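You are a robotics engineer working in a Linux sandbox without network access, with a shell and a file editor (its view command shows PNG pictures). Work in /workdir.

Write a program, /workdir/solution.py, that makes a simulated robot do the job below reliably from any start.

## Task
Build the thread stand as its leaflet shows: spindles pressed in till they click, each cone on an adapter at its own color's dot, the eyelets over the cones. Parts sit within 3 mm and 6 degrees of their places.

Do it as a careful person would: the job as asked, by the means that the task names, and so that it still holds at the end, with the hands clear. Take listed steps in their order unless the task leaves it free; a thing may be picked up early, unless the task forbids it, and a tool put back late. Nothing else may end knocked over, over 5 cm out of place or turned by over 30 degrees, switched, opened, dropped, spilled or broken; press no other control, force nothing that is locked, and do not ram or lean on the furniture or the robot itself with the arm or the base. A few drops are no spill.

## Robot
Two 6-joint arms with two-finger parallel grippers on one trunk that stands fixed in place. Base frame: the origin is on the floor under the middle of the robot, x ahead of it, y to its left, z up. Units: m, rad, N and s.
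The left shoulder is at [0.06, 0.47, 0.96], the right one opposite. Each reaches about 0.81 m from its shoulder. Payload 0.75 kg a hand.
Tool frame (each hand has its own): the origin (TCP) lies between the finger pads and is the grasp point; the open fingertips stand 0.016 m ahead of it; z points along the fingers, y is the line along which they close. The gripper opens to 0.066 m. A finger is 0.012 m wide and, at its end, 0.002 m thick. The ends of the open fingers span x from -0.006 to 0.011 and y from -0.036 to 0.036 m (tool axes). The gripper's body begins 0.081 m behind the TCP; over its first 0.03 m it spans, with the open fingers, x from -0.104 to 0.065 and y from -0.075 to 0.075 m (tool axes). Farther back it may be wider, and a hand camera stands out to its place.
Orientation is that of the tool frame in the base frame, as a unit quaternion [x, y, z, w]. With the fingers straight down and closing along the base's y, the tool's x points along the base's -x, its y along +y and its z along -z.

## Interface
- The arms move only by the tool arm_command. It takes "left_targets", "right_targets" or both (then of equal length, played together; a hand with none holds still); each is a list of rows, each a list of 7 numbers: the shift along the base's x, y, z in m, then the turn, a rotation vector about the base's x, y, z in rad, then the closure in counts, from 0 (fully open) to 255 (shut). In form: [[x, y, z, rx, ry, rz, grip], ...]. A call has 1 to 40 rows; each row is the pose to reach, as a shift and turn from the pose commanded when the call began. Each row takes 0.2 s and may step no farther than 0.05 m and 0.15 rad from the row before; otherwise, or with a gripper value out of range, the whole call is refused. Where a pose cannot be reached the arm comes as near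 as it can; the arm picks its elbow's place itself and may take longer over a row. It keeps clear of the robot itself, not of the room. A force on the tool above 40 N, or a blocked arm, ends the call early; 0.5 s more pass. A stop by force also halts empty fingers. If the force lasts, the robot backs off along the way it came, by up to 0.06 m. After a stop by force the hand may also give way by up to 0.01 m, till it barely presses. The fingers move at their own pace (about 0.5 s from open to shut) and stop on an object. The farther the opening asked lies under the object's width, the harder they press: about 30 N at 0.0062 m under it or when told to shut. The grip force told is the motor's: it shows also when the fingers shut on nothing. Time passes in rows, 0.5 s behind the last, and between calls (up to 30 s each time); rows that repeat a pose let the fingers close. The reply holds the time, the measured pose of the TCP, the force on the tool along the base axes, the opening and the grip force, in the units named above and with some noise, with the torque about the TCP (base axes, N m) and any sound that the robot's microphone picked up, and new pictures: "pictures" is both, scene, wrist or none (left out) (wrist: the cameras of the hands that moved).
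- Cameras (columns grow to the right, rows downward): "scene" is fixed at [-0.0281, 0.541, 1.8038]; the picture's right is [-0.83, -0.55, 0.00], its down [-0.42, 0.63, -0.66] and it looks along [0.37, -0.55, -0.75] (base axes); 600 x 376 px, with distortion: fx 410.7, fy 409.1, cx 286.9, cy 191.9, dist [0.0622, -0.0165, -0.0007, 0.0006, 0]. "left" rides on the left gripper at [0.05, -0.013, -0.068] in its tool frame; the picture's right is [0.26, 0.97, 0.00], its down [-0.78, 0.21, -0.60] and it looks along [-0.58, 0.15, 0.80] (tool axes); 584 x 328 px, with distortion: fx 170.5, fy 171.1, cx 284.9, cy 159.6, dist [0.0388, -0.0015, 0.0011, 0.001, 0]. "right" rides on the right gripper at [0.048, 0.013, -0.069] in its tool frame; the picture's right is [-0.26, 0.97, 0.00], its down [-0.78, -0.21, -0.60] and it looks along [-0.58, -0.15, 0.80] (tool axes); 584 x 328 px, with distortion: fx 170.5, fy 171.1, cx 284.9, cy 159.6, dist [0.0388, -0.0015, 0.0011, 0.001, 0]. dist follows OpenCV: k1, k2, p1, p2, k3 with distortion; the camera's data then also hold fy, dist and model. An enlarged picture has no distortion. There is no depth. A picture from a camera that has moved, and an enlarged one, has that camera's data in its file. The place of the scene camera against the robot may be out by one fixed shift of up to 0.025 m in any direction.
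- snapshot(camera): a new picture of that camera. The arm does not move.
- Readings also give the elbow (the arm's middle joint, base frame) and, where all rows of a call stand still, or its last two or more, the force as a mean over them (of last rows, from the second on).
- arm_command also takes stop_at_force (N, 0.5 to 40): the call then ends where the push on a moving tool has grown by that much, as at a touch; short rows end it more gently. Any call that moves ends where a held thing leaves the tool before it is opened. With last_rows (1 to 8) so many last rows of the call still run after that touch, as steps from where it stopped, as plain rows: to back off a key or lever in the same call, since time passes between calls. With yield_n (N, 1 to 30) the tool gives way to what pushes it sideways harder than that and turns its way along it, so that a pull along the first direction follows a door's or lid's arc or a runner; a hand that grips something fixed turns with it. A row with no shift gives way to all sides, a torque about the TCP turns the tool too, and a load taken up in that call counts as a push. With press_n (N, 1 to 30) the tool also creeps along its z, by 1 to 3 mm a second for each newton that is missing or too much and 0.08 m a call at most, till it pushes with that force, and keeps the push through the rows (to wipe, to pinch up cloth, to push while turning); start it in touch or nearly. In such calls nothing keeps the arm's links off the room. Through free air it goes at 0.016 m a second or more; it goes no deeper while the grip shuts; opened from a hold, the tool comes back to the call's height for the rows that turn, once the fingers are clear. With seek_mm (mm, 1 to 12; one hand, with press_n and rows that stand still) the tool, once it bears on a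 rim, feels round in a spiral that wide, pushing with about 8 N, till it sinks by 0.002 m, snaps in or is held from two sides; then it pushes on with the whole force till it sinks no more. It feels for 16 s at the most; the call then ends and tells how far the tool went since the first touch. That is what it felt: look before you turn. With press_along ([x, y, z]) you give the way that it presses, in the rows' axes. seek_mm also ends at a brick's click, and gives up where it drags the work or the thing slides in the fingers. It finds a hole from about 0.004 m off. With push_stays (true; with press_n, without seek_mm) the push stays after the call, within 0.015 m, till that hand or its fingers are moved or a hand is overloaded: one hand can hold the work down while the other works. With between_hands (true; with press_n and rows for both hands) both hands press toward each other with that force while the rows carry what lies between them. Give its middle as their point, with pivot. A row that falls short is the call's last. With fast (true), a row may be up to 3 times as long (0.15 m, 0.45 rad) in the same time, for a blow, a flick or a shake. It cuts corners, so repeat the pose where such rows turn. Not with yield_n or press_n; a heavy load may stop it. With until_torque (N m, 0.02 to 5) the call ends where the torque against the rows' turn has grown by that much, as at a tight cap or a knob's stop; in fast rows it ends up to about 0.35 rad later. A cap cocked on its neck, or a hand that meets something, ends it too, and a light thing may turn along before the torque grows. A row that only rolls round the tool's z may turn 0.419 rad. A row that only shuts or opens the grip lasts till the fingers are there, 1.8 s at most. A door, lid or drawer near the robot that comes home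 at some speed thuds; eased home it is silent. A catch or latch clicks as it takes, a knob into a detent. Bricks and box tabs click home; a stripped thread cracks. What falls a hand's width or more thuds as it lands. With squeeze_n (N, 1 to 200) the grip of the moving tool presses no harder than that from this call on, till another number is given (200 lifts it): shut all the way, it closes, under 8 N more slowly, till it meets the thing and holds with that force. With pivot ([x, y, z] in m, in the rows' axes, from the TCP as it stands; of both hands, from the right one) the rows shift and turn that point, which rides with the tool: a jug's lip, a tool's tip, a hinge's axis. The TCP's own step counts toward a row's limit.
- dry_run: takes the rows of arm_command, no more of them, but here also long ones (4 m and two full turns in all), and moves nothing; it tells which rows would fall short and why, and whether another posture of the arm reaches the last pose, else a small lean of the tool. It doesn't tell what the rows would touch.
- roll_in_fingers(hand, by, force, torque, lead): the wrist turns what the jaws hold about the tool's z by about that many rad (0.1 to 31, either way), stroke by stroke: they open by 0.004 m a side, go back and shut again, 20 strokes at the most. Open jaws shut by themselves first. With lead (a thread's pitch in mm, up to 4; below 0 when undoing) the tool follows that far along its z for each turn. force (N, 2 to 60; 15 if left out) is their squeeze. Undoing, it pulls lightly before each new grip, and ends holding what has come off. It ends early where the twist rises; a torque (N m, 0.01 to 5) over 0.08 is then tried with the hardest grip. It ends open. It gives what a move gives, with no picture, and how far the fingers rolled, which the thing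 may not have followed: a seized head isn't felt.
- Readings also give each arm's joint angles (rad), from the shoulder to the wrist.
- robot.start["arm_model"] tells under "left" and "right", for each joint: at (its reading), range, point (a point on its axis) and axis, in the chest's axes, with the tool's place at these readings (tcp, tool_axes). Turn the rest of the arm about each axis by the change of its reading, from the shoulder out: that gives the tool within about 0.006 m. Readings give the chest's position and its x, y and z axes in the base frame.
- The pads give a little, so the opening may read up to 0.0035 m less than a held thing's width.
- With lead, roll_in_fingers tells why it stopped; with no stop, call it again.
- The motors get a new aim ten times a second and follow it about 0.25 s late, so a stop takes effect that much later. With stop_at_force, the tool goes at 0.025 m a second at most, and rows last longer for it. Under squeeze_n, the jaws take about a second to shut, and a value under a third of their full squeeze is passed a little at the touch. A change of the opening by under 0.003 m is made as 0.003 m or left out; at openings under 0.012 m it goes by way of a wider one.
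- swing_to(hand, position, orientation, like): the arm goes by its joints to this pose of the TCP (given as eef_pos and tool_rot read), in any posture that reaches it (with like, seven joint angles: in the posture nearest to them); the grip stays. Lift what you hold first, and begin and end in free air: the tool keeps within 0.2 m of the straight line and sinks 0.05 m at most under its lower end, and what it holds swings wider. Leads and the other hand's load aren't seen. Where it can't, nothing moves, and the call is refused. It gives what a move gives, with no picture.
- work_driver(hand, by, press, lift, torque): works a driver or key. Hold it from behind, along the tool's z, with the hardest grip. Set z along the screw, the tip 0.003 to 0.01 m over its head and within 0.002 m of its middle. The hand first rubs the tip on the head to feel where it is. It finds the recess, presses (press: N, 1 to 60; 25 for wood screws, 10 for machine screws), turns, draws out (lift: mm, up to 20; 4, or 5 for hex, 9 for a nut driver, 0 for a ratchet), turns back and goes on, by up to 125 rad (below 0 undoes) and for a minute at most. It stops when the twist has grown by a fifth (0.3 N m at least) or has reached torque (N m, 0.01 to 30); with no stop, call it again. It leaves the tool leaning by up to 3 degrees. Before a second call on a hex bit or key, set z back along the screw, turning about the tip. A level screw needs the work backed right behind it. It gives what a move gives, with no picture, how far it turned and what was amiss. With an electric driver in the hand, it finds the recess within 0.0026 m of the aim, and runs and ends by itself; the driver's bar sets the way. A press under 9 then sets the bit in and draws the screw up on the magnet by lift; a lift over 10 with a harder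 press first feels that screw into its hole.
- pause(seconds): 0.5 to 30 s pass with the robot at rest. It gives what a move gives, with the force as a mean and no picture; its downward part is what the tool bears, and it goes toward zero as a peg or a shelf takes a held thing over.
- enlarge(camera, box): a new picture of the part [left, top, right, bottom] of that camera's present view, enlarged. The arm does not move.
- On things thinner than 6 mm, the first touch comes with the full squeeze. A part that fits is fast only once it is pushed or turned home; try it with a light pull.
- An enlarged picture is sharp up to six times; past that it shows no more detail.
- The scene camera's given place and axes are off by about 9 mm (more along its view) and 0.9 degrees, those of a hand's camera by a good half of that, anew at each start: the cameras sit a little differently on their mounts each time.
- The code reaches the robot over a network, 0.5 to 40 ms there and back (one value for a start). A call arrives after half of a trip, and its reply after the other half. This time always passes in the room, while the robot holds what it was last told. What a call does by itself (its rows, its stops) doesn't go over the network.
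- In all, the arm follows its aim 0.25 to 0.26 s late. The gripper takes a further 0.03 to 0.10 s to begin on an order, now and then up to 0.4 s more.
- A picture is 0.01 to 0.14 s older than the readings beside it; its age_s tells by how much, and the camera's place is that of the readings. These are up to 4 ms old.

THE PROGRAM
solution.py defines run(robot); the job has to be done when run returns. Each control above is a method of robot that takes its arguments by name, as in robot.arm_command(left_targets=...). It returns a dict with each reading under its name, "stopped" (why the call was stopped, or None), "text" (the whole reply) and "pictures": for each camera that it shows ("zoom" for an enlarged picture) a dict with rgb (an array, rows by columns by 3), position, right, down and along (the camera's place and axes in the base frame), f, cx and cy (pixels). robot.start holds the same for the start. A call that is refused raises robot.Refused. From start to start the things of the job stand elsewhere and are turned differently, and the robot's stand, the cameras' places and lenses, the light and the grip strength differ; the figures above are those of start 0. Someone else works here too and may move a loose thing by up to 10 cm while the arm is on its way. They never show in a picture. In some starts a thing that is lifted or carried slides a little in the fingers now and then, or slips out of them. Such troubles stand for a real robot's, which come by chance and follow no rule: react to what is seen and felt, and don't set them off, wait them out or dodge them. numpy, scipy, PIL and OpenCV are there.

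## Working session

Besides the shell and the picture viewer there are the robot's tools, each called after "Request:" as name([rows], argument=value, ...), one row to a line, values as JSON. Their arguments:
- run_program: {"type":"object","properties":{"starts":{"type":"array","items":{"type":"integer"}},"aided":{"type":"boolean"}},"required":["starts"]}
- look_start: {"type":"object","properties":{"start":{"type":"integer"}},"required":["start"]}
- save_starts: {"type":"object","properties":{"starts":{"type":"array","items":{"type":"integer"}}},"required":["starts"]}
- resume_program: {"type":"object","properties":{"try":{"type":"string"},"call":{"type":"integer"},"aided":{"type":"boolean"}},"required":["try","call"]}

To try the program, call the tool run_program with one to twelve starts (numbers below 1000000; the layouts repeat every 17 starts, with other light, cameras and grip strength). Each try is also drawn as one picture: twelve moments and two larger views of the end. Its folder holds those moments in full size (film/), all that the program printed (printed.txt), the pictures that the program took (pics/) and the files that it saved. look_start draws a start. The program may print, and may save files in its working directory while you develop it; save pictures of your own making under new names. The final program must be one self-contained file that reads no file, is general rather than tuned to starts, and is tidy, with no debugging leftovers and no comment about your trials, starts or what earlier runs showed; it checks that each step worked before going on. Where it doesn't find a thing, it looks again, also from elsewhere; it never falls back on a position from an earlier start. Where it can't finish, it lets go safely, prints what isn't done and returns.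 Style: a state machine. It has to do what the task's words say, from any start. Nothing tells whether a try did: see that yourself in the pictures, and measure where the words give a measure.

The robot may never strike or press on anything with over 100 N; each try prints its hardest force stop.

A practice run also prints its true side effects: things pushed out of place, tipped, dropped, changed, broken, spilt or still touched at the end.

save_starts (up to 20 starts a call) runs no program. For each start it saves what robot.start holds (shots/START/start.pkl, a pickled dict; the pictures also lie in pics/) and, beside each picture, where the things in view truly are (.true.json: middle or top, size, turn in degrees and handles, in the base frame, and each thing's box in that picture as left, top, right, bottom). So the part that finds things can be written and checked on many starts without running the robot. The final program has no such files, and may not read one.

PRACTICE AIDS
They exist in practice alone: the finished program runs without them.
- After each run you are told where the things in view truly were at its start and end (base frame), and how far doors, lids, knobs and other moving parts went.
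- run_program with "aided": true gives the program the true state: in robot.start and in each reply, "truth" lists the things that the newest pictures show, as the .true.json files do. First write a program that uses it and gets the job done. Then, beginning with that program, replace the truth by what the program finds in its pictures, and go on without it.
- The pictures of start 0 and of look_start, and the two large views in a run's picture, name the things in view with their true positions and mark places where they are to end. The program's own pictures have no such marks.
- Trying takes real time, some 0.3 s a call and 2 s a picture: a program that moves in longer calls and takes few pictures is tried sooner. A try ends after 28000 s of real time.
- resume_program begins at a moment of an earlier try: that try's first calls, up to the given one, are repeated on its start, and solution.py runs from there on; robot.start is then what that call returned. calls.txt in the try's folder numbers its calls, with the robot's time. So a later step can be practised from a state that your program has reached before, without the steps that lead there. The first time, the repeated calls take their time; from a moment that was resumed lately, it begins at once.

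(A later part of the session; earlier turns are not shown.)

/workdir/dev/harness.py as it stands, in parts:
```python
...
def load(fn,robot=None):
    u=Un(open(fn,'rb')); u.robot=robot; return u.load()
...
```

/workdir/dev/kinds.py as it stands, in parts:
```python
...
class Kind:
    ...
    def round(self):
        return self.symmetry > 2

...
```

```bash
cd /workdir/dev; cat vis.py; cat lg.py pp.sh; ls /workdir/runs | tail -5; ls /workdir/runs/033*
```

```text
from shapes import *
from collections import namedtuple

# ---------------------------------------------------------------- pictures

GAMMA = 2.2
BINS = 8

# Middle and tolerance of each material's warmth, hue and lightness (logarithms), against the table's.
PAINTS = {"table": ((0.00, 0.00, 0.0), (0.26, 0.10, 0.9)), "wood": ((0.02, -0.15, 0.4), (0.28, 0.095, 0.55)),
          "beige": ((-0.50, -0.10, 0.8), (0.16, 0.07, 0.6)), "grey": ((-0.77, 0.01, 0.3), (0.28, 0.10, 0.62)),
          "white": ((-0.70, 0.00, 1.0), (0.29, 0.09, 1.05)), "steel": ((-0.55, 0.04, 0.2), (0.40, 0.11, 1.3)),
          "tan": ((-0.34, -0.09, 0.8), (0.20, 0.10, 0.55)), "black": ((-0.75, 0.00, -0.6), (0.35, 0.20, 1.0)),
          "mint": ((-0.70, -0.45, 0.5), (0.35, 0.28, 1.0)), "pale": ((-0.50, -0.05, 0.5), (0.42, 0.18, 1.5)),
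          "red": ((0.45, 1.00, -0.2), (0.60, 0.55, 1.2)), "yellow": ((0.65, -1.10, 0.7), (0.70, 0.60, 1.2)),
          "green": ((-0.95, -1.25, 0.4), (0.45, 0.55, 1.2)), "blue": ((-1.75, 0.16, 0.1), (0.55, 0.35, 1.2))}


class Picture:
    """One picture with its lens; `pose` is where its camera is taken to be."""

    def __init__(self, data):
        self.rgb = np.ascontiguousarray(data["rgb"])
        self.height, self.width = self.rgb.shape[:2]
        self.f = np.array([data["f"], data.get("fy", data["f"])], float)
        self.centre = np.array([data["cx"], data["cy"]], float) - 0.5
        self.dist = np.asarray(data.get("dist", np.zeros(5)), float)
        u, _, vt = np.linalg.svd(np.c_[data["right"], data["down"], data["along"]])
        self.pose = pose(u @ vt, data["position"])
        self.cast = np.float32([0.75, 0.0, 4.2])
        self.edge_maps, self.paint_maps = {}, {}

    @property
    def eye(self):
        return self.pose[:3, 3]

    @cached_property
    def light(self):
        """The picture in linear light, where a blurred edge keeps its true place."""
        return cv2.GaussianBlur((self.rgb.astype(np.float32) / 255) ** GAMMA, (0, 0), 0.8)

    @cached_property
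    def tone(self):
        """Warmth, hue and lightness of each pixel."""
        red, green, blue = np.moveaxis(np.log(cv2.GaussianBlur(self.rgb.astype(np.float32), (0, 0), 0.8) + 4), 2, 0)
        return np.dstack([red - blue, red + blue - 2 * green, green])

    def table_tone(self):
        """The tone of the table's top, if enough of it shows."""
        tone, (x, y) = self.tone[::4, ::4], self.footprint(4)
        bare = (x > 0.3) & (x < 0.7) & (np.abs(y) < 0.6) & (tone[..., 0] > 0.5) & (np.abs(tone[..., 1]) < 0.1)
        return np.median(tone[bare], axis=0) if bare.mean() > 0.03 else None

    def likeness(self, paint):
        """For each pixel, from 0 to 1, how much it looks like one of the materials named."""
        if paint not in self.paint_maps:
            misses = [cv2.transform(np.square(np.square((self.tone - (middle + self.cast)) / tolerance)), np.ones((1, 3)))
                      for middle, tolerance in np.float32([PAINTS[name] for name in paint.split()])]
            self.paint_maps[paint] = np.exp(-np.min(misses, axis=0))
        return self.paint_maps[paint]

    def silhouette(self, shape, T):
        mask = np.zeros((self.height, self.width), np.uint8)
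        for corners in shape.corners:
            points = apply(T, corners)
            points = points[(points - self.eye) @ self.pose[:3, 2] > 0.005]
            if len(points) > 2:
                cv2.fillConvexPoly(mask, cv2.convexHull(self.project(points).round().astype(np.int32)), 1)
        return mask > 0

    def project(self, points):
        local = apply(inv(self.pose), points)
        xy = (local[..., :2] / np.maximum(local[..., 2:], 1e-4)).clip(-3, 3)
        if self.dist.any():
            k1, k2, p1, p2, _ = self.dist
            x, y = xy[..., 0], xy[..., 1]
            r2 = x * x + y * y
            k = 1 + k1 * r2 + k2 * np.minimum(r2, 4) ** 2
            xy = np.stack([x * k + 2 * p1 * x * y + p2 * (r2 + 2 * x * x),
                           y * k + p1 * (r2 + 2 * y * y) + 2 * p2 * x * y], -1)
        return xy * self.f + self.centre

    def rays(self, pixels):
        bent = (np.asarray(pixels, float).reshape(-1, 2) - self.centre) / self.f
        xy = cv2.undistortPoints(bent[:, None], np.eye(3), self.dist)[:, 0]
        return unit(np.c_[xy, np.ones(len(xy))] @ self.pose[:3, :3].T)

    def on_level(self, pixels, z):
        rays = self.rays(pixels)
        return self.eye + rays * ((z - self.eye[2]) / np.minimum(rays[:, 2], -1e-3))[:, None]

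    def footprint(self, step):
        """Where the ray of every so-manieth pixel meets the table's level: its x and its y."""
        rows, columns = np.mgrid[:self.height:step, :self.width:step]
        return self.on_level(np.c_[columns.ravel(), rows.ravel()], TABLE).T[:2].reshape(2, *rows.shape)

    def over(self, front, back, right):
        """The pixels that look down onto the table's top between these edges."""
        x, y = self.footprint(4)
        within = ((x > front) & (x < back) & (y > right) & (y < 0.5)).astype(np.uint8)
        return cv2.resize(within, (self.width, self.height)) > 0

    def inside(self, pixels, margin=0):
        return ((pixels >= margin) & (pixels <= (self.width - 1 - margin, self.height - 1 - margin))).all(-1)

    def find_edges(self, pixels, normals, reach):
        """Offset along each normal to the best edge within reach (pixels), and that edge's strength."""
        n = int(np.ceil(reach)) + 2
        s = np.arange(-n, n + 1)
        line = pixels[:, None] + normals[:, None] * s[:, None]
        side = normals[:, None, ::-1] * (1.5, -1.5)
        profile = sum(sample(self.light, line + k * side) for k in (-1, 0, 1)) / 3
        slope = np.linalg.norm(profile[:, 2:] - profile[:, :-2], axis=2)
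        shade = 255 * profile ** (1 / GAMMA)
        strength = np.linalg.norm(shade[:, 3:-1] - shade[:, 1:-3], axis=2) / 2
        peak = (slope[:, 1:-1] >= slope[:, :-2]) & (slope[:, 1:-1] >= slope[:, 2:])
        worth = peak * np.sqrt(strength) * np.exp(-0.5 * (s[2:-2] / (0.6 * reach)) ** 2)
        k, rows = worth.argmax(1), np.arange(len(pixels))
        a, b, c = slope[rows, k], slope[rows, k + 1], slope[rows, k + 2]
        fine = (0.5 * (a - c) / np.minimum(a - 2 * b + c, -1e-9)).clip(-0.5, 0.5)
        return s[k + 2] + fine, strength[rows, k] * (worth.max(1) > 0)

    def edge_map(self, scale):
        """For each edge direction, how clearly such an edge lies within about `scale` pixels."""
        if scale not in self.edge_maps:
            small = cv2.resize(self.rgb.astype(np.float32), (self.width // scale, self.height // scale),
                               interpolation=cv2.INTER_AREA)
            small = cv2.GaussianBlur(small, (0, 0), 1.0 if scale == 1 else 0.6)
            gx, gy = cv2.Sobel(small, cv2.CV_32F, 1, 0) / 8, cv2.Sobel(small, cv2.CV_32F, 0, 1) / 8
            xx, yy, xy = (gx * gx).sum(2), (gy * gy).sum(2), (gx * gy).sum(2)
            turn, power = 0.5 * np.arctan2(2 * xy, xx - yy), xx + yy
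            clear = power / (power + 40 * scale ** 0.5)
            maps = np.zeros((BINS, len(small) + 2, small.shape[1] + 2), np.float16)
            for k in range(BINS):
                # The constant is 0.7 of the mean over all directions, so that mere clutter scores little.
                maps[k, 1:-1, 1:-1] = cv2.GaussianBlur(clear * (np.cos(turn - k * np.pi / BINS) ** 6 - 0.22), (0, 0), 0.8)
            self.edge_maps[scale] = maps
        return self.edge_maps[scale]

    def edge_score(self, pixels, bins, scale):
        maps = self.edge_map(scale)
        ratio = np.array([maps.shape[2] - 2, maps.shape[1] - 2]) / (self.width, self.height)
        cell = ((pixels + 0.5) * ratio + 1).clip(0, (maps.shape[2] - 1, maps.shape[1] - 1)).astype(int)
        return maps[bins, cell[..., 1], cell[..., 0]]


def sample(image, pixels):
    """The image's values at the pixels (any array that ends in column and row)."""
    pixels = np.asarray(pixels, np.float32)
    grid = pixels.reshape(-1, pixels.shape[-2], 2)
    out = cv2.remap(image, grid, None, cv2.INTER_LINEAR, borderMode=cv2.BORDER_REPLICATE)
    return out.reshape(pixels.shape[:-1] + image.shape[2:])


def mosaic(whole, parts, region):
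    """The data of one large picture of the region's points, stitched from a whole view and enlarged parts of it."""
    whole, f = Picture(whole), min(part["f"] for part in parts)
    span = (whole.project(region).clip(0, (whole.width - 1, whole.height - 1)) - whole.centre) / whole.f * f
    centre, size = -span.min(0), np.ptp(span, axis=0).astype(int).tolist()

    def warped(picture, image, border):
        turned = whole.pose[:3, :3].T @ picture.pose[:3, :3]
        maps = cv2.initUndistortRectifyMap(lens(picture.f, picture.centre), picture.dist, turned, lens((f, f), centre),
                                           size, cv2.CV_32FC1)
        return cv2.remap(image.astype(np.float32), *maps, cv2.INTER_LINEAR, borderMode=border)

    ground = warped(whole, whole.rgb, cv2.BORDER_REPLICATE)
    total, weight = ground * 1e-3, 1e-3
    for tile in map(Picture, parts):
        inset = cv2.distanceTransform(np.pad(np.ones_like(tile.rgb[1:-1, 1:-1, 0]), 1), cv2.DIST_C, 3).clip(0, 30)
        share, part = warped(tile, inset, cv2.BORDER_CONSTANT), warped(tile, tile.rgb, cv2.BORDER_REPLICATE)
        total += share[..., None] * part * np.median((ground[share > 0] + 1) / (part[share > 0] + 1), axis=0)
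        weight = weight + share[..., None]
    return dict(parts[0], rgb=(total / weight).clip(0, 255).round().astype(np.uint8), f=f, fy=f,
                cx=centre[0] + 0.5, cy=centre[1] + 0.5)


def lens(f, centre):
    return np.array([[f[0], 0, centre[0]], [0, f[1], centre[1]], [0, 0, 1]])


def grown(mask, pixels):
    return cv2.dilate(mask.astype(np.uint8), np.ones((2 * pixels + 1,) * 2)) > 0


def hidden_by(blockers, eye, points, slack=0.7 * MM):
    """Which points are hidden from the eye by any of the (shape, pose) pairs."""
    hidden = np.zeros(len(points), bool)
    rays = points - eye
    for shape, T in blockers:
        middle, radius = shape.ball
        to = apply(T, middle) - eye
        t = (rays @ to / (rays * rays).sum(1)).clip(0, 1)
        near = ~hidden & (np.linalg.norm(rays * t[:, None] - to, axis=1) < radius + slack)
        if near.any():
            back = inv(T)
            ahead = points[near] - unit(rays[near]) * 4 * slack
            hidden[near] = shape.hides(apply(back, eye), apply(back, ahead), slack)
    return hidden


# ---------------------------------------------------------------- fitting shapes to pictures

Outline = namedtuple("Outline", "points pixels normals weights")
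Fit = namedtuple("Fit", "pose info support share cover")


def leverage_at(offset, axes):
    """Takes a shift and turn in the given axes to the shift and turn at a point `offset` from the pivot."""
    M = np.zeros((6, 6))
    M[:3, :3] = M[3:, 3:] = axes
    M[:3, 3:] = np.cross(axes.T, offset).T
    return M


def spread(shifts, turns, axes=np.eye(3), pivot=(0, 0, 0)):
    """Covariance of a pose from its doubt along and about some axes, turning about an offset pivot."""
    M = leverage_at(-np.asarray(pivot, float), axes)
    doubt = np.r_[np.broadcast_to(shifts, 3), np.broadcast_to(turns, 3)]
    return M @ np.diag(np.maximum(doubt, 1e-5) ** 2) @ M.T


def outline(picture, shape, T, blockers):
    points, tangents, weights = shape.contour(apply(inv(T), picture.eye))
    points, tangents = apply(T, points), tangents @ T[:3, :3].T
    pixels = picture.project(points)
    shown = picture.inside(pixels, 3)
    shown[shown] = ~hidden_by(blockers, picture.eye, points[shown])
    points, pixels = points[shown], pixels[shown]
    step = picture.project(points + tangents[shown] * shape.step * MM * 0.1) - pixels
    crowding = np.minimum(1, np.linalg.norm(step, axis=1) * 10 / 2.5)
    return Outline(points, pixels, unit(step)[:, ::-1] * (1, -1), weights[shown] * crowding)


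def leverage(picture, line, origin):
    """Pixels that each outline point moves along its normal for a shift or turn of the shape."""
    slope = np.stack([((picture.project(line.points + e * 1e-5) - line.pixels) * line.normals).sum(1) / 1e-5
                      for e in np.eye(3)], 1)
    return np.c_[slope, np.cross(line.points - origin, slope)]


def core_in_view(picture, shape, T, blockers):
    points = apply(T, shape.core)
    return points[picture.inside(picture.project(points)) & ~hidden_by(blockers, picture.eye, points)]


def search(picture, shape, paint, T, cov, blockers, keep=3):
    """The few poses within the doubt `cov` of T that match the picture's edges and colours best."""
    line, core = outline(picture, shape, T, blockers), core_in_view(picture, shape, T, blockers)
    if len(line.points) < 12 or len(core) < 4:
        return [T]
    J = leverage(picture, line, T[:3, 3])
    blur = np.sqrt(((J @ cov) * J).sum(1).mean())
    if blur < 1.5:
        return [T]
    rng = np.random.default_rng(0)
    some = rng.permutation(len(line.points))[:110]
    arms = np.r_[line.points[some], rng.permutation(core)[:30]] - T[:3, 3]
    weights = line.weights[some] / line.weights[some].sum()
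    bins = np.round(np.arctan2(line.normals[some, 1], line.normals[some, 0]) / np.pi * BINS).astype(int) % BINS
    root = np.linalg.cholesky(cov)
    _, gain, modes = np.linalg.svd(J @ root / np.sqrt(len(J)), full_matrices=False)
    size = np.ptp(line.pixels, axis=0).max()
    scale = int(np.clip(2 ** np.round(np.log2(max(1, min(blur / 3, size / 24)))), 1, 8))
    tries = np.r_[np.zeros((1, 6)), rng.normal(size=(int(np.clip(150 * (blur / scale) ** 2, 400, 8000)), 6)) * 1.2]
    scales = [scale] + [s for s in (8, 4, 2, 1) if s <= scale] + [1]
    for level, scale in enumerate(scales):
        d = tries @ root.T
        pixels = picture.project(T[:3, 3] + d[:, None, :3]
                                 + arms @ Rotation.from_rotvec(d[:, 3:]).as_matrix().transpose(0, 2, 1))
        score = (picture.edge_score(pixels[:, :len(some)], bins, scale) @ weights - 0.002 * (tries ** 2).sum(1)
                 + 0.3 * sample(picture.likeness(paint), pixels[:, len(some):]).mean(1))
        last = level == len(scales) - 1
        best = distinct(tries, tries @ modes.T * gain, score, 3 if last else 0.7 * scale, keep if last else 24)
        jitter = rng.normal(size=(len(best), 40, 6)) * np.minimum(0.6, 0.55 * scale / gain) @ modes
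        jitter[:, 0] = 0
        tries = (best[:, None] + jitter).reshape(-1, 6)
    return [moved(T, root @ b) for b in best]


def distinct(items, places, scores, apart, count):
    """The items with the best scores, leaving out those whose place is near that of a better one."""
    order, chosen = np.argsort(-scores)[:600], []
    while len(order) and len(chosen) < count:
        chosen.append(order[0])
        order = order[np.linalg.norm(places[order] - places[order[0]], axis=1) > apart]
    return items[chosen]


def refine(picture, shape, paint, T, prior, cov, blockers):
    """Pull the shape's outline onto the nearest edges, held back by the prior pose and its doubt."""
    stiff = np.linalg.inv(cov)
    for reach in (5, 4, 3, 2.5, 2.5):
        line = outline(picture, shape, T, blockers)
        if not len(line.points):
            return Fit(prior, np.zeros((6, 6)), 0.0, 0.0, 0.0)
        J = leverage(picture, line, T[:3, 3])
        offset, strength = picture.find_edges(line.pixels, line.normals, reach)
        weights, pull, d = line.weights * ((strength - 1.5) / 4).clip(0, 1), stiff @ gap(prior, T), np.zeros(6)
        for width in (reach / 3, reach / 4.5, reach / 6):
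            w = weights / (1 + ((offset - J @ d) / width) ** 2) ** 1.5
            info = J.T @ (J * w[:, None])
            d = np.linalg.solve(info + stiff, J.T @ (w * offset) + pull)
        T = moved(T, d)
    support = weights @ np.exp(-0.5 * ((offset - J @ d) / 0.7) ** 2)
    core = core_in_view(picture, shape, T, blockers)
    cover = sample(picture.likeness(paint), picture.project(core)).mean() if len(core) else 0.0
    return Fit(T, info, support, support / max(line.weights.sum(), 1.0), cover)


def fit(picture, shape, paint, T, cov, blockers, keep=3):
    """The shape's pose near T that suits the picture best, with the evidence for it."""
    stiff = np.linalg.inv(cov)
    fits = [refine(picture, shape, paint, start, T, cov, blockers)
            for start in search(picture, shape, paint, T, cov, blockers, keep)]
    return max(fits, key=lambda f: merit(f) - 0.5 * gap(f.pose, T) @ stiff @ gap(f.pose, T))


def merit(found):
    return found.support * (found.share * (found.cover + 0.2)) ** 0.5
"""lg.py RUN [from to]: condensed log"""
import sys,glob,re
def cond(run,lo=0,hi=10**9):
    out=[];n=0
    for l in open(run+'/log.txt'):
        l=l.rstrip()
        m=re.match(r'== call (\d+) (\w+) (.*) done',l)
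        if m:
            n=int(m[1])
            if lo<=n<=hi and m[2]!='NEXT_STEP': out.append(('\n' if m[2] in('PICK','RECOVER','SURVEY') else ' | ')+(f'{n} {m[2][:5]} {m[3]}' if m[2]=='PICK' else f'{n} {m[2][:5]}'))
            continue
        if not lo<=n<=hi: continue
        if m:=re.match(r' +GRIP (\w)\w+ (.*) at .* tilt (\d+)',l): out.append(f' {m[1].upper()}:{m[2]} t{m[3]}')
        elif m:=re.match(r' +sight (\w)\w+ h(\S+) miss\[(.*)\] tilt',l): out.append(f' {"s" if m[1]=="s" else ""}{m[2]}/{sum(float(x)**2 for x in m[3].split())**.5:.1f}')
        elif m:=re.match(r' +push (\S+) sank (\S+) click (\w)',l): out.append(f' P{float(m[1]):.0f}:{m[2]}{"*" if m[3]=="T" else ""}')
        elif m:=re.match(r' +#\d+ (\w)\w+ (new )?(.*) FAILED',l): out.append(f' x{m[1]}{m[3][:4]}')
        elif l.startswith('!!'): out.append(' '+l)
        elif m:=re.match(r'#(\d+) \w \d+ rows g(\d+).*w(\S+) (.*)',l):
            if m[4].strip(): out.append(f' <{m[1]} {m[4].strip()[:70]}>')
            if ' 2 rows g255' in l: out.append(f' w{m[3]}')
    return ''.join(out)
if __name__=='__main__':
    for run in sorted(glob.glob(f'/workdir/runs/{sys.argv[1]}*')): print(run,cond(run,*map(int,sys.argv[2:])))
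timeout 570 python paper.py "$@" > ../v/paper.txt; grep -v "^\(yellow\|green\|blue\|adapter\|red\)[^!L]*$" ../v/paper.txt | sed 's/ q\[[^]]*\]//; s/\(pick [0-9.]*\( [0-9]*s\)\? \)*\(pick [0-9.]*\( [0-9]*s\)\?\)/\3/' | cut -c1-260
033_start195
033_start200
033_start205
033_start208
033_start213
/workdir/runs/033_start175:
calls.txt
film
film.png
log.txt
moves.pkl
ov
pics
printed.txt
solution.py
st
truth.pkl

/workdir/runs/033_start182:
calls.txt
film
film.png
log.txt
moves.pkl
ov
pics
printed.txt
solution.py
st
truth.pkl

/workdir/runs/033_start185:
calls.txt
film
film.png
log.txt
moves.pkl
ov
pics
printed.txt
solution.py
st
truth.pkl

/workdir/runs/033_start189:
calls.txt
film
film.png
log.txt
moves.pkl
ov
pics
printed.txt
solution.py
st
truth.pkl

/workdir/runs/033_start195:
calls.txt
film
film.png
log.txt
moves.pkl
ov
pics
printed.txt
solution.py
st
truth.pkl

/workdir/runs/033_start200:
calls.txt
film
film.png
log.txt
moves.pkl
ov
pics
printed.txt
solution.py
st
truth.pkl

/workdir/runs/033_start205:
calls.txt
film
film.png
log.txt
moves.pkl
ov
pics
printed.txt
solution.py
st
truth.pkl

/workdir/runs/033_start208:
calls.txt
film
film.png
log.txt
moves.pkl
ov
pics
printed.txt
solution.py
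st
truth.pkl

/workdir/runs/033_start213:
calls.txt
film
film.png
log.txt
moves.pkl
ov
pics
printed.txt
solution.py
st
truth.pkl
```

```bash
cd /workdir/dev; python lg.py 033 | grep -E "runs|cone|mast|bar|!!" | cut -c1-420 | head -90
```

```text
/workdir/runs/033_start175  | 0 CALIB
371 PICK red cone R:h55 w34/48 l30 c0.4 t0 xrred  xrred  | 380 LINE_ xrred  xrred  xrred  xrred  xrred  s72.7/2.4 73.3/1.1 64.1/1.0 59.1/1.6 52.6/1.6 | 391 PRESS P4:0.1 1.0/1.6 | 401 CHECK 1.7/0.2 s-0.0/0.9
403 PICK yellow cone R:h55 w34/48 l30 c0.4 t0 xryell xryell xryell | 413 LINE_ xryell xryell xryell xryell xryell s74.2/1.8 74.2/1.9 65.2/0.6 60.3/1.0 51.8/0.5 | 424 PRESS P4:0.8 0.2/1.0 | 434 CHECK 0.1/0.7
435 PICK green cone R:h55 w34/48 l15 c0.5 t0 xrgree xrgree | 444 LINE_ xrgree xrgree s74.8/2.0 74.9/1.9 61.5/1.9 62.2/1.3 58.4/1.2 51.7/0.6 | 457 PRESS P4:0.4 0.0/0.7 | 466 CHECK 0.5/0.9
467 PICK blue cone R:h55 w34/48 l15 c0.5 t0 | 476 LINE_ xrblue s72.4/1.1 72.6/1.0 63.0/0.4 58.6/0.5 52.5/0.7 | 487 PRESS P4:0.4 0.0/0.9 | 497 CHECK -0.0/0.1 s-0.3/0.4
499 PICK mast R:h121 w24/38 l-75 c1.9 t0 xrmast xrmast xrmast xrmast xrmast | 508 LINE_ xrmast s46.7/2.8 46.7/2.8 32.7/1.1 s32.4/1.3 32.9/1.9 s33.1/1.8 35.0/0.7 s34.5/0.8 29.9/0.5 24.8/1.2 | 526 PRESS P6:1.0 -0.8/0.7 | 533 CHECK -0.5/0.0 s-0.7/0.0
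535 PICK bar R:h18 w32/42 l45 c4.2 t0 xrbar | 545 LINE_ xrbar xrbar xrbar s33.3/2.8 32.7/3.8 21.3/2.0 20.4/0.4 15.4/0.3 9.6/0.6 | 558 PRESS P5:0.1 1.1/0.8 P10:0.2 1.2/1.6 P16:0.2 1.2/1.7 P22:0.5 1.2/1.9 | 570 CHECK xrbase 0.4/0.1 | 571 FINIS
/workdir/runs/033_start182  | 0 CALIB
356 PICK red cone R:h56 w34/48 l45 c0.5 t0 | 366 LINE_ xrred  s71.8/7.7 72.0/7.5 62.4/2.2 s61.9/1.7 62.8/2.5 s62.7/2.9 61.1/1.6 s61.0/1.8 62.1/1.1 s61.8/0.9 57.5/0.8 51.3/0.8 | 387 PRESS P4:-0.1 25.1/1.8 P8:0.3 25.0/2.2 | 397 CHECK 0.8/0.4 s1.6/0.5
399 PICK yellow cone R:h55 w34/48 l30 c0.4 t0 | 408 LINE_ xryell xryell s72.0/1.3 72.0/1.3 63.5/0.9 59.9/1.3 52.4/1.2 | 419 PRESS P4:1.1 -0.0/0.2 | 430 CHECK 0.9/0.4
431 PICK green cone R:h55 w34/48 l30 c0.4 t0 xrgree | 440 LINE_ xrgree s76.5/1.1 76.3/0.9 61.0/0.3 57.2/0.6 52.6/0.5 | 451 PRESS P4:0.3 0.1/0.5 | 461 CHECK -0.2/0.6
462 PICK blue cone R:h55 w34/48 l15 c0.5 t0 | 471 LINE_ xrblue xrblue s77.5/1.0 76.8/0.7 61.3/0.2 56.1/1.0 49.8/0.6 | 482 PRESS P4:0.0 0.1/1.8 | 492 CHECK 0.2/0.1 s-1.1/0.3
494 PICK mast R:h121 w24/38 l-60 c1.8 t0 | 505 LINE_ xrmast s45.8/0.8 45.8/0.9 33.8/2.8 s32.7/2.9 36.8/0.9 s36.0/0.7 30.4/0.7 24.4/0.7 | 520 PRESS P6:3.9 | 526 CHECK -0.9/0.2 s-0.6/0.2
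528 PICK bar R:h18 w32/42 l45 c4.2 t0 xrbar | 538 LINE_ xrbar s30.6/5.3 31.1/5.8 17.6/0.8 20.6/0.5 17.4/0.5 9.8/0.5 | 551 PRESS P5:0.2 0.2/1.9 | 557 CHECK xrbase 0.1/0.2 | 558 FINIS
/workdir/runs/033_start185  | 0 CALIB
6 SURVE xlspin xladap xlspin xladap xladap xlspin xlspin xlbar xladap xlbar
126 PICK spindle L:h2 w4/18 l90 c2.6 t102 | 137 HAND_ R:h31 w11/25 l0 c0.6 t58 xrspin | 152 LINE_ s25.9/1.0 25.9/1.0 11.4/2.9 15.3/3.4 15.1/1.2 15.4/0.3 10.3/1.1 2.7/0.1 | 169 PRESS P10:-0.0 1.4/0.3 P15:0.1 1.3/0.1 P20:4.6 | 178 CHECK 1.5/0.2 s1.6/0.2 1.6/0.2 s1.6/0.2 !! check_seat: the spindle is not home
202 PICK mast L:h102 w8/22 l-45 c2.1 t0 xlmast xlmast | 213 SET_D xlmast xlmast xlmast
423 PICK red cone R:h55 w34/48 l30 c0.4 t0 xrred  xrred  !! pick: the red cone is not where it was
426 PICK red cone R:h55 w34/48 l30 c0.4 t0 xrred  | 435 LINE_ xrred  s70.6/2.2 70.6/2.2 66.3/1.2 s66.2/1.3 65.3/1.4 s65.3/1.4 59.0/0.9 51.5/2.0 | 450 PRESS P4:2.7 -0.2/2.8 | 460 CHECK -0.4/0.7
461 PICK yellow cone R:h55 w34/48 l15 c0.5 t0 xryell xryell xryell | 471 LINE_ xryell s75.3/2.3 75.3/2.2 62.7/2.5 64.1/1.1 57.2/1.2 51.4/2.0 | 484 PRESS P4:0.7 -0.0/0.7 | 493 CHECK 0.7/1.0
494 PICK green cone R:h55 w34/48 l15 c0.5 t0 xrgree | 503 LINE_ xrgree s75.2/2.3 75.3/2.3 62.4/2.6 62.7/0.6 58.6/0.6 51.9/0.6 | 516 PRESS P4:0.0 0.2/0.4 | 526 CHECK 0.8/0.8
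527 PICK blue cone R:h55 w34/48 l15 c0.5 t0 xrblue | 536 LINE_ xrblue s76.0/3.2 76.5/2.3 65.0/3.3 62.0/1.5 58.3/1.6 52.4/1.7 | 549 PRESS P4:0.2 0.6/1.8 | 560 CHECK 0.6/1.1
561 PICK mast L:h48 w8/22 l135 c1.1 t91 | 571 HAND_ R:h99 w24/38 l-45 c1.1 t69 xrmast | 586 LINE_ xrmast s47.4/0.4 47.3/0.4 33.7/2.5 s33.7/2.6 34.5/2.3 s34.5/2.3 34.4/0.5 s34.4/0.5 30.7/1.3 25.6/2.4 | 604 PRESS P6:0.1 1.9/2.6 P12:0.2 1.9/2.8 P18:4.2 1.8/2.9 P24:10.1 | 617 CHECK -0.4/0.1
618 PICK bar R:h19 w32/42 l30 c3.5 t0 xrbar | 627 LINE_ s33.2/2.1 34.7/1.6 25.0/1.0 20.7/1.8 19.6/0.8 22.3/1.4 20.9/1.2 21.8/2.2 17.0/1.0 10.3/1.3 | 648 PRESS P5:0.1 1.6/2.0 P10:0.0 1.5/1.8 P16:0.1 0.5/3.7 | 659 CHECK 0.6/0.2 | 660 FINIS
/workdir/runs/033_start189  | 0 CALIB
319 PICK adapter R:h19 w22/36 l0 c1.1 t0 | 328 LINE_ <329 stopped in row 5 (right hand): the held thing left the tool; the comma> !! line_up: the right hand was stopped on its way
383 PICK red cone R:h55 w34/48 l30 c0.4 t0 xrred  xrred  | 392 LINE_ xrred  s77.0/1.2 76.9/1.2 62.0/2.5 s62.0/2.4 63.8/1.9 s63.9/3.5 62.3/0.9 s62.3/0.9 57.0/0.7 50.5/0.9 | 410 PRESS P4:0.6 -0.4/1.1 | 420 CHECK -0.5/0.1 s0.0/0.7 0.3/0.8
424 PICK yellow cone R:h55 w34/48 l30 c0.4 t0 xryell xryell xryell xryell | 434 LINE_ xryell xryell s74.7/2.9 75.1/3.3 63.9/2.0 63.2/0.2 57.9/0.7 54.1/0.5 49.2/0.8 | 449 PRESS P4:-0.0 0.6/1.8 | 458 CHECK 0.0/0.9
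459 PICK green cone R:h55 w34/48 l15 c0.5 t0 xrgree | 468 LINE_ xrgree s78.7/2.0 78.9/2.0 60.8/1.6 62.0/1.2 57.0/1.3 50.7/1.3 | 481 PRESS P4:0.6 0.2/1.6 | 491 CHECK 0.5/0.9
492 PICK blue cone R:h55 w34/48 l15 c0.5 t0 xrblue xrblue | 501 LINE_ xrblue s76.7/2.2 76.2/2.1 61.4/1.5 63.3/0.7 58.2/1.1 52.1/0.9 | 514 PRESS P4:0.2 0.1/1.5 | 525 CHECK 0.3/0.9
526 PICK mast R:h99 w24/38 l-45 c1.1 t0 xrmast | 535 LINE_ xrmast xrmast s46.0/2.4 45.1/1.6 34.7/1.3 s34.4/1.3 34.3/0.2 s34.0/0.1 28.8/0.3 24.0/0.2 | 550 PRESS P6:0.4 -1.1/0.3 | 558 CHECK -0.4/0.1
559 PICK bar R:h18 w32/42 l45 c4.2 t0 xrbar | 569 LINE_ xrbar xrbar s33.3/2.1 32.2/2.4 22.3/1.2 20.8/1.1 20.6/0.8 15.7/0.4 10.2/0.3 | 584 PRESS P5:-0.6 1.6/2.7 P10:0.3 1.4/2.0 P16:0.3 1.2/1.5 P22:0.2 xrbase 1.3/2.4 | 596 CHECK xrbase 0.2/0.3 | 597 FINIS
/workdir/runs/033_start195  | 0 CALIB
367 PICK red cone R:h55 w34/48 l15 c0.5 t0 | 376 LINE_ xrred  s72.2/0.8 72.2/0.8 64.9/0.6 61.2/1.0 54.9/0.8 47.9/0.2 | 389 PRESS P4:0.1 0.2/0.1 | 399 CHECK 0.3/0.1
400 PICK yellow cone R:h55 w34/48 l15 c0.5 t0 xryell xryell !! pick: the yellow cone is not where it was
403 PICK yellow cone R:h55 w34/48 l15 c0.5 t0 | 412 LINE_ xryell xryell s74.9/0.6 74.9/0.7 64.0/1.0 58.0/0.7 51.9/1.0 | 423 PRESS P4:1.7 0.0/1.2 | 433 CHECK 0.1/0.8
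434 PICK green cone R:h55 w34/48 l15 c0.5 t0 | 444 LINE_ xrgree s72.4/0.7 72.4/0.6 65.5/1.1 61.0/0.7 55.9/1.0 50.5/1.2 | 457 PRESS P4:0.2 0.1/1.1 | 467 CHECK 0.0/0.7
468 PICK blue cone R:h55 w34/48 l15 c0.5 t0 | 477 LINE_ xrblue xrblue s75.1/1.0 75.3/1.2 62.1/2.5 66.3/2.6 62.6/0.9 58.2/0.3 52.6/0.2 | 492 PRESS P4:0.2 0.3/1.7 | 502 CHECK 0.7/0.9
503 PICK mast R:h78 w24/38 l30 c1.4 t0 | 512 LINE_ s46.4/0.9 45.6/0.9 35.6/1.0 s35.6/0.9 33.7/0.5 30.0/0.4 24.9/0.5 | 526 PRESS P6:-0.0 0.9/0.4 | 533 CHECK 0.2/0.2
534 PICK bar R:h14 w20/30 l45 c2.7 t0 | 543 LINE_ xrbar s25.9/4.1 26.5/5.0 22.9/0.4 18.3/0.6 11.8/3.2 | 555 PRESS P5:-0.6 0.7/1.6 | 561 CHECK -0.0/0.0 s0.0/0.0 | 563 FINIS
/workdir/runs/033_start200  | 0 CALIB
164 PICK spindle L:h2 w4/14 l90 c4.3 t71 | 174 HAND_ R:h31 w11/25 l-15 c0.6 t58 xrspin | 189 LINE_ xrspin s28.3/0.1 28.3/0.1 10.5/0.9 14.3/0.9 14.9/0.1 9.9/0.3 3.5/0.4 | 204 PRESS P10:0.3 1.3/0.3 P15:1.8 0.0/0.4 P20:5.1 | 214 CHECK 1.5/0.2 s1.6/0.2 1.5/0.2 s1.5/0.2 !! check_seat: the spindle is not home
378 PICK red cone R:h55 w34/48 l30 c0.4 t0 xrred  | 387 LINE_ xrred  xrred  s76.3/2.5 76.4/2.5 60.9/2.2 s61.0/2.0 62.8/0.3 s62.9/0.3 58.8/0.6 50.5/0.8 | 402 PRESS P4:0.4 0.0/1.1 | 412 CHECK 0.9/0.1 s0.4/0.5
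414 PICK yellow cone R:h55 w34/48 l15 c0.5 t0 xryell xryell xryell xryell | 423 LINE_ xryell s73.1/1.2 73.2/1.1 64.3/1.3 62.9/0.8 58.0/0.5 52.5/0.5 | 436 PRESS P4:1.0 0.1/0.5 | 446 CHECK 0.2/0.3
447 PICK green cone R:h55 w34/48 l15 c0.5 t0 xrgree | 456 LINE_ xrgree s74.3/1.2 74.3/1.3 62.6/0.8 59.0/0.1 52.5/1.0 | 467 PRESS P4:0.1 0.3/1.8 | 478 CHECK -0.2/0.8
479 PICK blue cone R:h55 w34/48 l15 c0.5 t0 xrblue | 488 LINE_ xrblue s74.2/0.7 74.2/0.7 62.5/1.0 58.1/0.7 52.5/0.5 | 499 PRESS P4:0.2 0.2/1.9 | 508 CHECK 0.3/0.3
509 PICK mast R:h78 w24/38 l30 c1.3 t0 | 518 LINE_ xsmast s44.5/0.9 44.5/0.9 34.9/1.3 35.4/0.6 31.6/0.9 32.3/2.1 32.4/2.1 32.6/2.5 33.7/1.0 31.6/1.6 31.4/1.9 31.7/1.9 32.3/1.9 35.2/0.6 32.8/0.5 32.2/2.6 35.7/1.0 32.5/2.3 32.7/3.4 35.6/2.0 34.3/0.8 32.5/0.7 32.4/1.7 32.6/1.9 32.0/2.2 36.0/2.3 xsmast s36.1/2.3 35.0/2.4 xsmast s35.0/2.4 34.8/2.1 xsmast s34.8/2.1 32.7/2.1 32.7/3.8 34.8/1.7 xsmast s34.8/1.7 35.5/1.3 xsmas
604 RECOV xsthim xrmast | 613 SET_D xrmast
619 PICK mast R:h124 w24/34 l-75 c7.4 t90 !! pick: the fingers closed to 0.0 mm
629 SURVE xsmast xsthim xsthim xlspoo
651 PICK mast R:h106 w24/34 l-45 c6.3 t90 xrmast xrmast xrmast xrmast xrmast | 660 LINE_ xrmast xrmast s47.2/4.7 47.5/4.8 34.6/1.6 s33.9/2.7 33.7/1.0 s33.5/1.6 34.1/0.3 s33.5/0.8 xrbase 28.9/0.1 23.1/3.0 | 679 PRESS P6:0.9 0.8/1.0 | 686 CHECK -0.1/0.2
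687 PICK bar R:h18 w32/42 l45 c4.2 t0 xrbar | 697 LINE_ xrbar s29.9/5.6 30.1/5.4 19.6/0.7 21.2/0.8 21.2/1.4 20.9/0.4 16.1/0.2 10.1/0.3 | 714 PRESS P5:0.3 0.1/1.0 | 720 CHECK xrbase 0.1/0.3 | 721 FINIS
/workdir/runs/033_start205  | 0 CALIB
369 PICK red cone R:h56 w34/48 l45 c0.5 t0 | 378 LINE_ s72.0/3.8 72.3/3.7 62.9/1.4 s63.2/1.5 65.2/0.6 s65.2/0.5 59.0/0.6 54.1/0.6 49.6/0.2 | 395 PRESS P4:1.6 -2.1/4.6 !! press_home: the red cone does not go on
440 PICK yellow cone R:h55 w34/48 l30 c0.4 t0 xryell xryell xryell xryell xryell | 449 LINE_ xryell xryell s71.4/5.7 70.0/6.0 62.4/2.8 63.9/1.1 58.2/0.9 52.1/0.6 | 462 PRESS P4:-0.1 25.8/4.7 !! press_home: the yellow cone does not go on
502 PICK green cone R:h55 w34/48 l15 c0.5 t0 xrgree xrgree | 511 LINE_ xrgree xrgree xrgree xrgree xrgree s74.8/1.1 74.8/1.2 63.7/0.9 59.1/1.1 53.3/0.2 | 522 PRESS P4:1.9 0.0/1.5 | 532 CHECK -0.2/0.7
533 PICK blue cone R:h56 w34/48 l45 c0.5 t0 | 544 LINE_ s76.3/1.4 75.4/1.0 63.1/1.3 62.1/0.3 s61.7/0.2 57.5/0.2 51.3/0.4 | 558 PRESS P4:0.1 -0.8/2.8 | 567 CHECK 0.2/0.1
568 PICK mast R:h99 w8/22 l-45 c1.4 t0 xrmast xrmast xrmast xrmast xrmast | 578 LINE_ xrmast xrmast s48.1/3.0 47.9/2.9 36.4/1.2 33.2/0.8 29.0/0.6 22.5/0.2 | 592 PRESS P6:-0.1 -0.2/0.1 | 600 CHECK -1.1/0.0
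601 PICK bar R:h18 w32/42 l45 c4.1 t0 xrbar | 612 LINE_ s30.4/5.0 31.8/6.1 22.2/0.8 21.4/0.2 15.4/0.7 9.1/0.9 | 625 PRESS P5:-0.1 1.2/0.5 P10:0.0 1.2/1.3 P16:-0.0 1.3/1.7 P22:-0.1 1.4/2.5 | 637 CHECK 0.2/0.3 | 638 FINIS
/workdir/runs/033_start208  | 0 CALIB
56 PICK spindle L:h2 w4/18 l90 c2.3 t102 | 68 HAND_ xlspin R:h40 w11/25 l15 c0.9 t47 xrspin | 82 LINE_ xrspin s26.1/1.3 26.2/1.2 10.1/0.5 12.8/0.5 12.0/2.0 !! line_up: the spindle cannot be brought over its seat
129 PICK spindle L:h19 w11/25 l60 c1.7 t0 xlbar xlspin | 142 HAND_ R:h54 w11/25 l45 c1.9 t17 | 157 LINE_ xrspin xrspin xrspin xrspin xrspin s27.0/0.9 27.0/0.9 15.4/0.8 14.1/0.4 10.7/0.4 3.0/0.2 | 170 PRESS P10:0.1 1.2/0.2 P15:0.1 1.1/0.1 <177 heard: snap> P20:0.7* | 180 CHECK 0.2/0.1
382 PICK red cone R:h55 w34/48 l30 c0.4 t0 xrred  | 391 LINE_ xrred  s73.8/2.2 73.9/2.2 65.5/2.4 s65.4/2.4 61.9/0.5 s62.0/0.4 56.8/0.8 50.4/0.3 | 406 PRESS P4:0.2 -0.2/2.9 | 416 CHECK -0.6/0.5
417 PICK yellow cone R:h55 w34/48 l30 c0.4 t0 xryell xryell xryell xryell xryell xryell | 427 LINE_ xryell xryell xryell xryell s75.4/1.5 75.9/1.7 63.9/1.2 64.4/1.9 61.2/0.7 55.7/0.9 52.4/1.4 | 442 PRESS P4:0.5 0.1/0.9 | 452 CHECK 0.2/1.1
453 PICK green cone R:h55 w34/48 l15 c0.5 t0 xrgree | 463 LINE_ xrgree s72.8/1.8 72.8/1.7 64.2/2.1 65.4/2.0 64.2/0.7 59.9/0.8 51.9/0.3 | 478 PRESS P4:0.9 0.2/1.6 | 488 CHECK 0.2/1.1
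489 PICK blue cone R:h55 w34/48 l30 c0.4 t0 xrblue xrblue | 498 LINE_ xrblue xrblue xrblue xrblue s71.6/0.4 71.7/0.4 64.7/0.8 s64.8/0.8 59.5/0.4 53.5/0.9 | 510 PRESS P4:0.1 0.1/0.7 | 519 CHECK -0.1/0.9
520 PICK mast R:h121 w24/38 l-75 c1.9 t0 xrmast | 529 LINE_ s45.3/4.6 45.4/4.5 34.6/1.0 s34.5/1.3 35.5/1.6 s35.2/1.9 35.2/0.2 s35.0/0.1 30.6/1.0 26.2/0.6 18.9/0.9 | 549 PRESS P6:1.4 -1.2/0.8 | 556 CHECK -0.5/0.0 s-0.7/0.1
558 PICK bar R:h19 w32/42 l30 c3.5 t0 | 568 SET_D
574 PICK bar R:h19 w32/42 l30 c3.5 t0 xrbar | 583 SET_D xrbar
589 PICK bar R:h19 w32/42 l30 c3.5 t0 | 599 LINE_ xrbar s30.2/3.3 33.7/6.4 21.9/2.7 19.6/0.5 14.8/1.5 10.0/0.7 | 612 PRESS P5:-0.1 0.7/1.2 | 619 CHECK 0.7/0.1 | 620 FINIS
/workdir/runs/033_start213  | 0 CALIB
56 PICK spindle R:h44 w11/25 l-60 c1.9 t0 xrspin xrspin | 65 LINE_ !! line_up: there is no free way for the right hand
65 RECOV xrspin xrspin xrspin xrspin | 74 LINE_ !! line_up: there is no free way for the right hand
367 PICK red cone R:h56 w34/48 l45 c0.4 t0 | 376 LINE_ xrred  s66.6/10.2 66.6/10.2 63.6/2.5 s63.1/2.0 61.5/0.9 s61.3/1.1 57.9/1.4 52.1/2.2 | 391 PRESS P4:-0.0 16.5/7.3 !! press_home: the red cone does not go on
439 PICK yellow cone R:h55 w34/48 l30 c0.4 t0 xryell xryell xryell xryell xryell xryell | 449 LINE_ xryell xryell xryell s74.5/3.5 74.0/3.0 62.6/0.8 58.1/0.7 51.1/0.5 | 460 PRESS P4:0.1 0.0/1.2 | 471 CHECK 0.1/0.8
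472 PICK green cone R:h55 w34/48 l15 c0.5 t0 xrgree | 483 LINE_ xrgree xrgree s76.7/0.9 76.7/0.9 63.8/2.1 62.6/0.4 58.5/0.3 52.2/0.9 | 496 PRESS P4:0.2 0.0/1.1 | 505 CHECK 0.5/0.8
506 PICK blue cone | 506 MAKE_ !! make_room: no blue cone is within sight and reach
506 PICK blue cone | 506 MAKE_ !! make_room: no blue cone is within sight and reach
528 PICK blue cone R:h55 w34/48 l30 c0.4 t0 xrblue | 537 LINE_ xrblue xrblue xrblue xrblue s71.8/1.7 71.8/1.8 64.6/1.8 s64.7/1.6 63.1/1.1 s63.3/1.2 56.1/0.9 51.9/1.2 | 552 PRESS P4:0.0 0.2/1.4 | 561 CHECK 0.1/0.8
562 PICK mast R:h99 w24/38 l-45 c1.2 t0 xrmast | 573 LINE_ xrmast xrmast s49.7/1.6 49.7/1.5 32.6/1.7 s32.6/1.8 34.2/1.3 s34.0/1.1 35.3/0.5 s35.3/0.6 30.2/0.5 22.5/0.4 | 591 PRESS P6:-0.0 0.0/0.1 | 599 CHECK -0.7/0.1
600 PICK bar R:h18 w32/42 l45 c4.1 t0 xrbar | 610 LINE_ xrbar xrbar xrbar s33.4/2.0 33.0/1.6 22.0/1.5 18.2/1.3 19.6/0.9 19.3/1.0 21.2/0.6 16.4/1.5 10.2/1.3 | 629 PRESS P5:-0.0 1.3/1.9 P10:-0.2 1.5/2.8 P16:0.0 1.6/3.4 P22:0.4 1.4/3.8 | 642 CHECK 0.8/0.2 | 643 FINIS
```

```bash
cd /workdir/dev; cat > tt.py <<'E'
import pickle,glob,sys,numpy as np
for r in sorted(glob.glob(f'/workdir/runs/{sys.argv[1]}*')):
    t=pickle.load(open(r+'/truth.pkl','rb'))
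    if len(sys.argv)>2: print(t); break
E
python tt.py 033 1 | cut -c1-1500; cat /workdir/runs/033_start175/printed.txt | tail -30 | cut -c1-1500; ls /workdir/runs/033_start175/film
```

```text
[{'name': 'thread stand base', 'centre': [0.57, -0.19, 0.928], 'size': [0.264, 0.1, 0.038], 'yaw': -90.0, 'tilt': 0, 'foot_top_z': [0.909, 0.947]}, {'name': 'cone adapter', 'centre': [0.556, -0.091, 0.944], 'size': [0.025, 0.025, 0.026], 'yaw': 100.0, 'tilt': 0, 'foot_top_z': [0.931, 0.957]}, {'name': 'red thread cone', 'centre': [0.555, -0.092, 0.972], 'size': [0.046, 0.046, 0.082], 'yaw': -50.0, 'tilt': 0, 'foot_top_z': [0.931, 1.013]}, {'name': 'cone adapter', 'centre': [0.556, -0.157, 0.944], 'size': [0.025, 0.025, 0.026], 'yaw': -114.0, 'tilt': 0, 'foot_top_z': [0.931, 0.957]}, {'name': 'yellow thread cone', 'centre': [0.555, -0.157, 0.972], 'size': [0.046, 0.046, 0.082], 'yaw': -48.0, 'tilt': 0, 'foot_top_z': [0.931, 1.013]}, {'name': 'cone adapter', 'centre': [0.556, -0.289, 0.944], 'size': [0.025, 0.025, 0.026], 'yaw': -8.0, 'tilt': 0, 'foot_top_z': [0.931, 0.957]}, {'name': 'green thread cone', 'centre': [0.556, -0.222, 0.972], 'size': [0.046, 0.046, 0.082], 'yaw': 157.0, 'tilt': 0, 'foot_top_z': [0.931, 1.013]}, {'name': 'cone adapter', 'centre': [0.556, -0.223, 0.944], 'size': [0.025, 0.025, 0.026], 'yaw': -83.0, 'tilt': 0, 'foot_top_z': [0.931, 0.957]}, {'name': 'blue thread cone', 'centre': [0.556, -0.288, 0.972], 'size': [0.046, 0.046, 0.082], 'yaw': -54.0, 'tilt': 0, 'foot_top_z': [0.931, 1.013]}, {'name': 'flat mast', 'centre': [0.604, -0.19, 0.994], 'size': [0.024, 0.008, 0.158], 'yaw': -90.0, 'tilt': 0, 'foot_top_z': [0.915, 1.073]}, {'name': 'thread guide b
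done 14 calls 572 wall 1240 cpu 179 rss 291
00_0s.png
01_35s.png
02_102s.png
03_151s.png
04_197s.png
05_261s.png
06_308s.png
07_388s.png
08_486s.png
09_604s.png
10_749s.png
11_902s.png
```

```bash
cd /workdir/dev; cat > tt.py <<'E'
"""true offsets of the parts against the base, from the last aided truth"""
import pickle,glob,sys,numpy as np
for r in sorted(sum((glob.glob(f'/workdir/runs/{a}*') for a in sys.argv[1:]),[])):
    try: t=pickle.load(open(r+'/truth.pkl','rb'))
    except Exception: continue
    g={x['name']:x for x in t}; b=g.get('thread stand base')
    if not b: print(r,'no base'); continue
    a=np.radians(b['yaw']+90); R=np.array([[np.cos(a),np.sin(a)],[-np.sin(a),np.cos(a)]])
    out=[]
    for k in ('flat mast','thread guide bar'):
        x=next((v for n,v in g.items() if n.startswith(k)),None)
        if x: out.append(f"{k[-4:]} {(R@(np.array(x['centre'][:2])-b['centre'][:2])*1e3).round(0)} z{x['centre'][2]} yaw{(x['yaw']-b['yaw']+180)%360-180:.0f} tilt{x['tilt']}")
    print(r[-12:],*out,sep=' | ')
E
python tt.py 032 033 031
```

```text
032_start187 | mast [32. -1.] z0.994 yaw0 tilt1 |  bar [ 9. -1.] z1.062 yaw0 tilt1
032_start189 | mast [-144.  175.] z0.994 yaw7 tilt0 |  bar [  96. -250.] z0.917 yaw8 tilt0
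032_start190 | mast [34. -0.] z0.994 yaw-1 tilt0 |  bar [12.  0.] z1.063 yaw-2 tilt0
032_start195 | mast [34. -0.] z0.994 yaw0 tilt0 |  bar [13. -1.] z1.063 yaw0 tilt0
032_start197 | mast [34. -0.] z0.994 yaw0 tilt0 |  bar [12. -1.] z1.063 yaw0 tilt0
032_start198 | mast [34. -0.] z0.994 yaw0 tilt0 |  bar [12. -1.] z1.063 yaw1 tilt0
032_start199 | mast [33.  0.] z0.994 yaw0 tilt1 |  bar [10.  0.] z1.063 yaw0 tilt1
032_start200 | mast [34.  1.] z0.994 yaw0 tilt0 |  bar [12.  0.] z1.063 yaw0 tilt0
032_start203 | mast [34.  0.] z0.994 yaw0 tilt0 |  bar [12.  0.] z1.063 yaw0 tilt0
033_start175 | mast [34.  0.] z0.994 yaw0 tilt0 |  bar [13.  0.] z1.063 yaw0 tilt0
033_start182 | mast [33.  0.] z0.994 yaw0 tilt1 |  bar [9. 0.] z1.063 yaw0 tilt1
033_start185 | mast [32. -0.] z0.994 yaw0 tilt2 |  bar [9. 0.] z1.062 yaw-2 tilt2
033_start189 | mast [32.  0.] z0.994 yaw0 tilt2 |  bar [9. 0.] z1.062 yaw-1 tilt2
033_start195 | mast [34. -0.] z0.994 yaw0 tilt0 |  bar [12.  1.] z1.063 yaw0 tilt0
033_start200 | mast [34.  0.] z0.994 yaw1 tilt0 |  bar [12. -1.] z1.063 yaw2 tilt0
033_start205 | mast [34.  0.] z0.994 yaw0 tilt0 |  bar [11. -1.] z1.063 yaw0 tilt0
033_start208 | mast [34. -0.] z0.994 yaw0 tilt0 |  bar [13.  1.] z1.063 yaw-3 tilt0
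033_start213 | mast [32. -0.] z0.994 yaw0 tilt2 |  bar [ 9. -1.] z1.062 yaw0 tilt2
```

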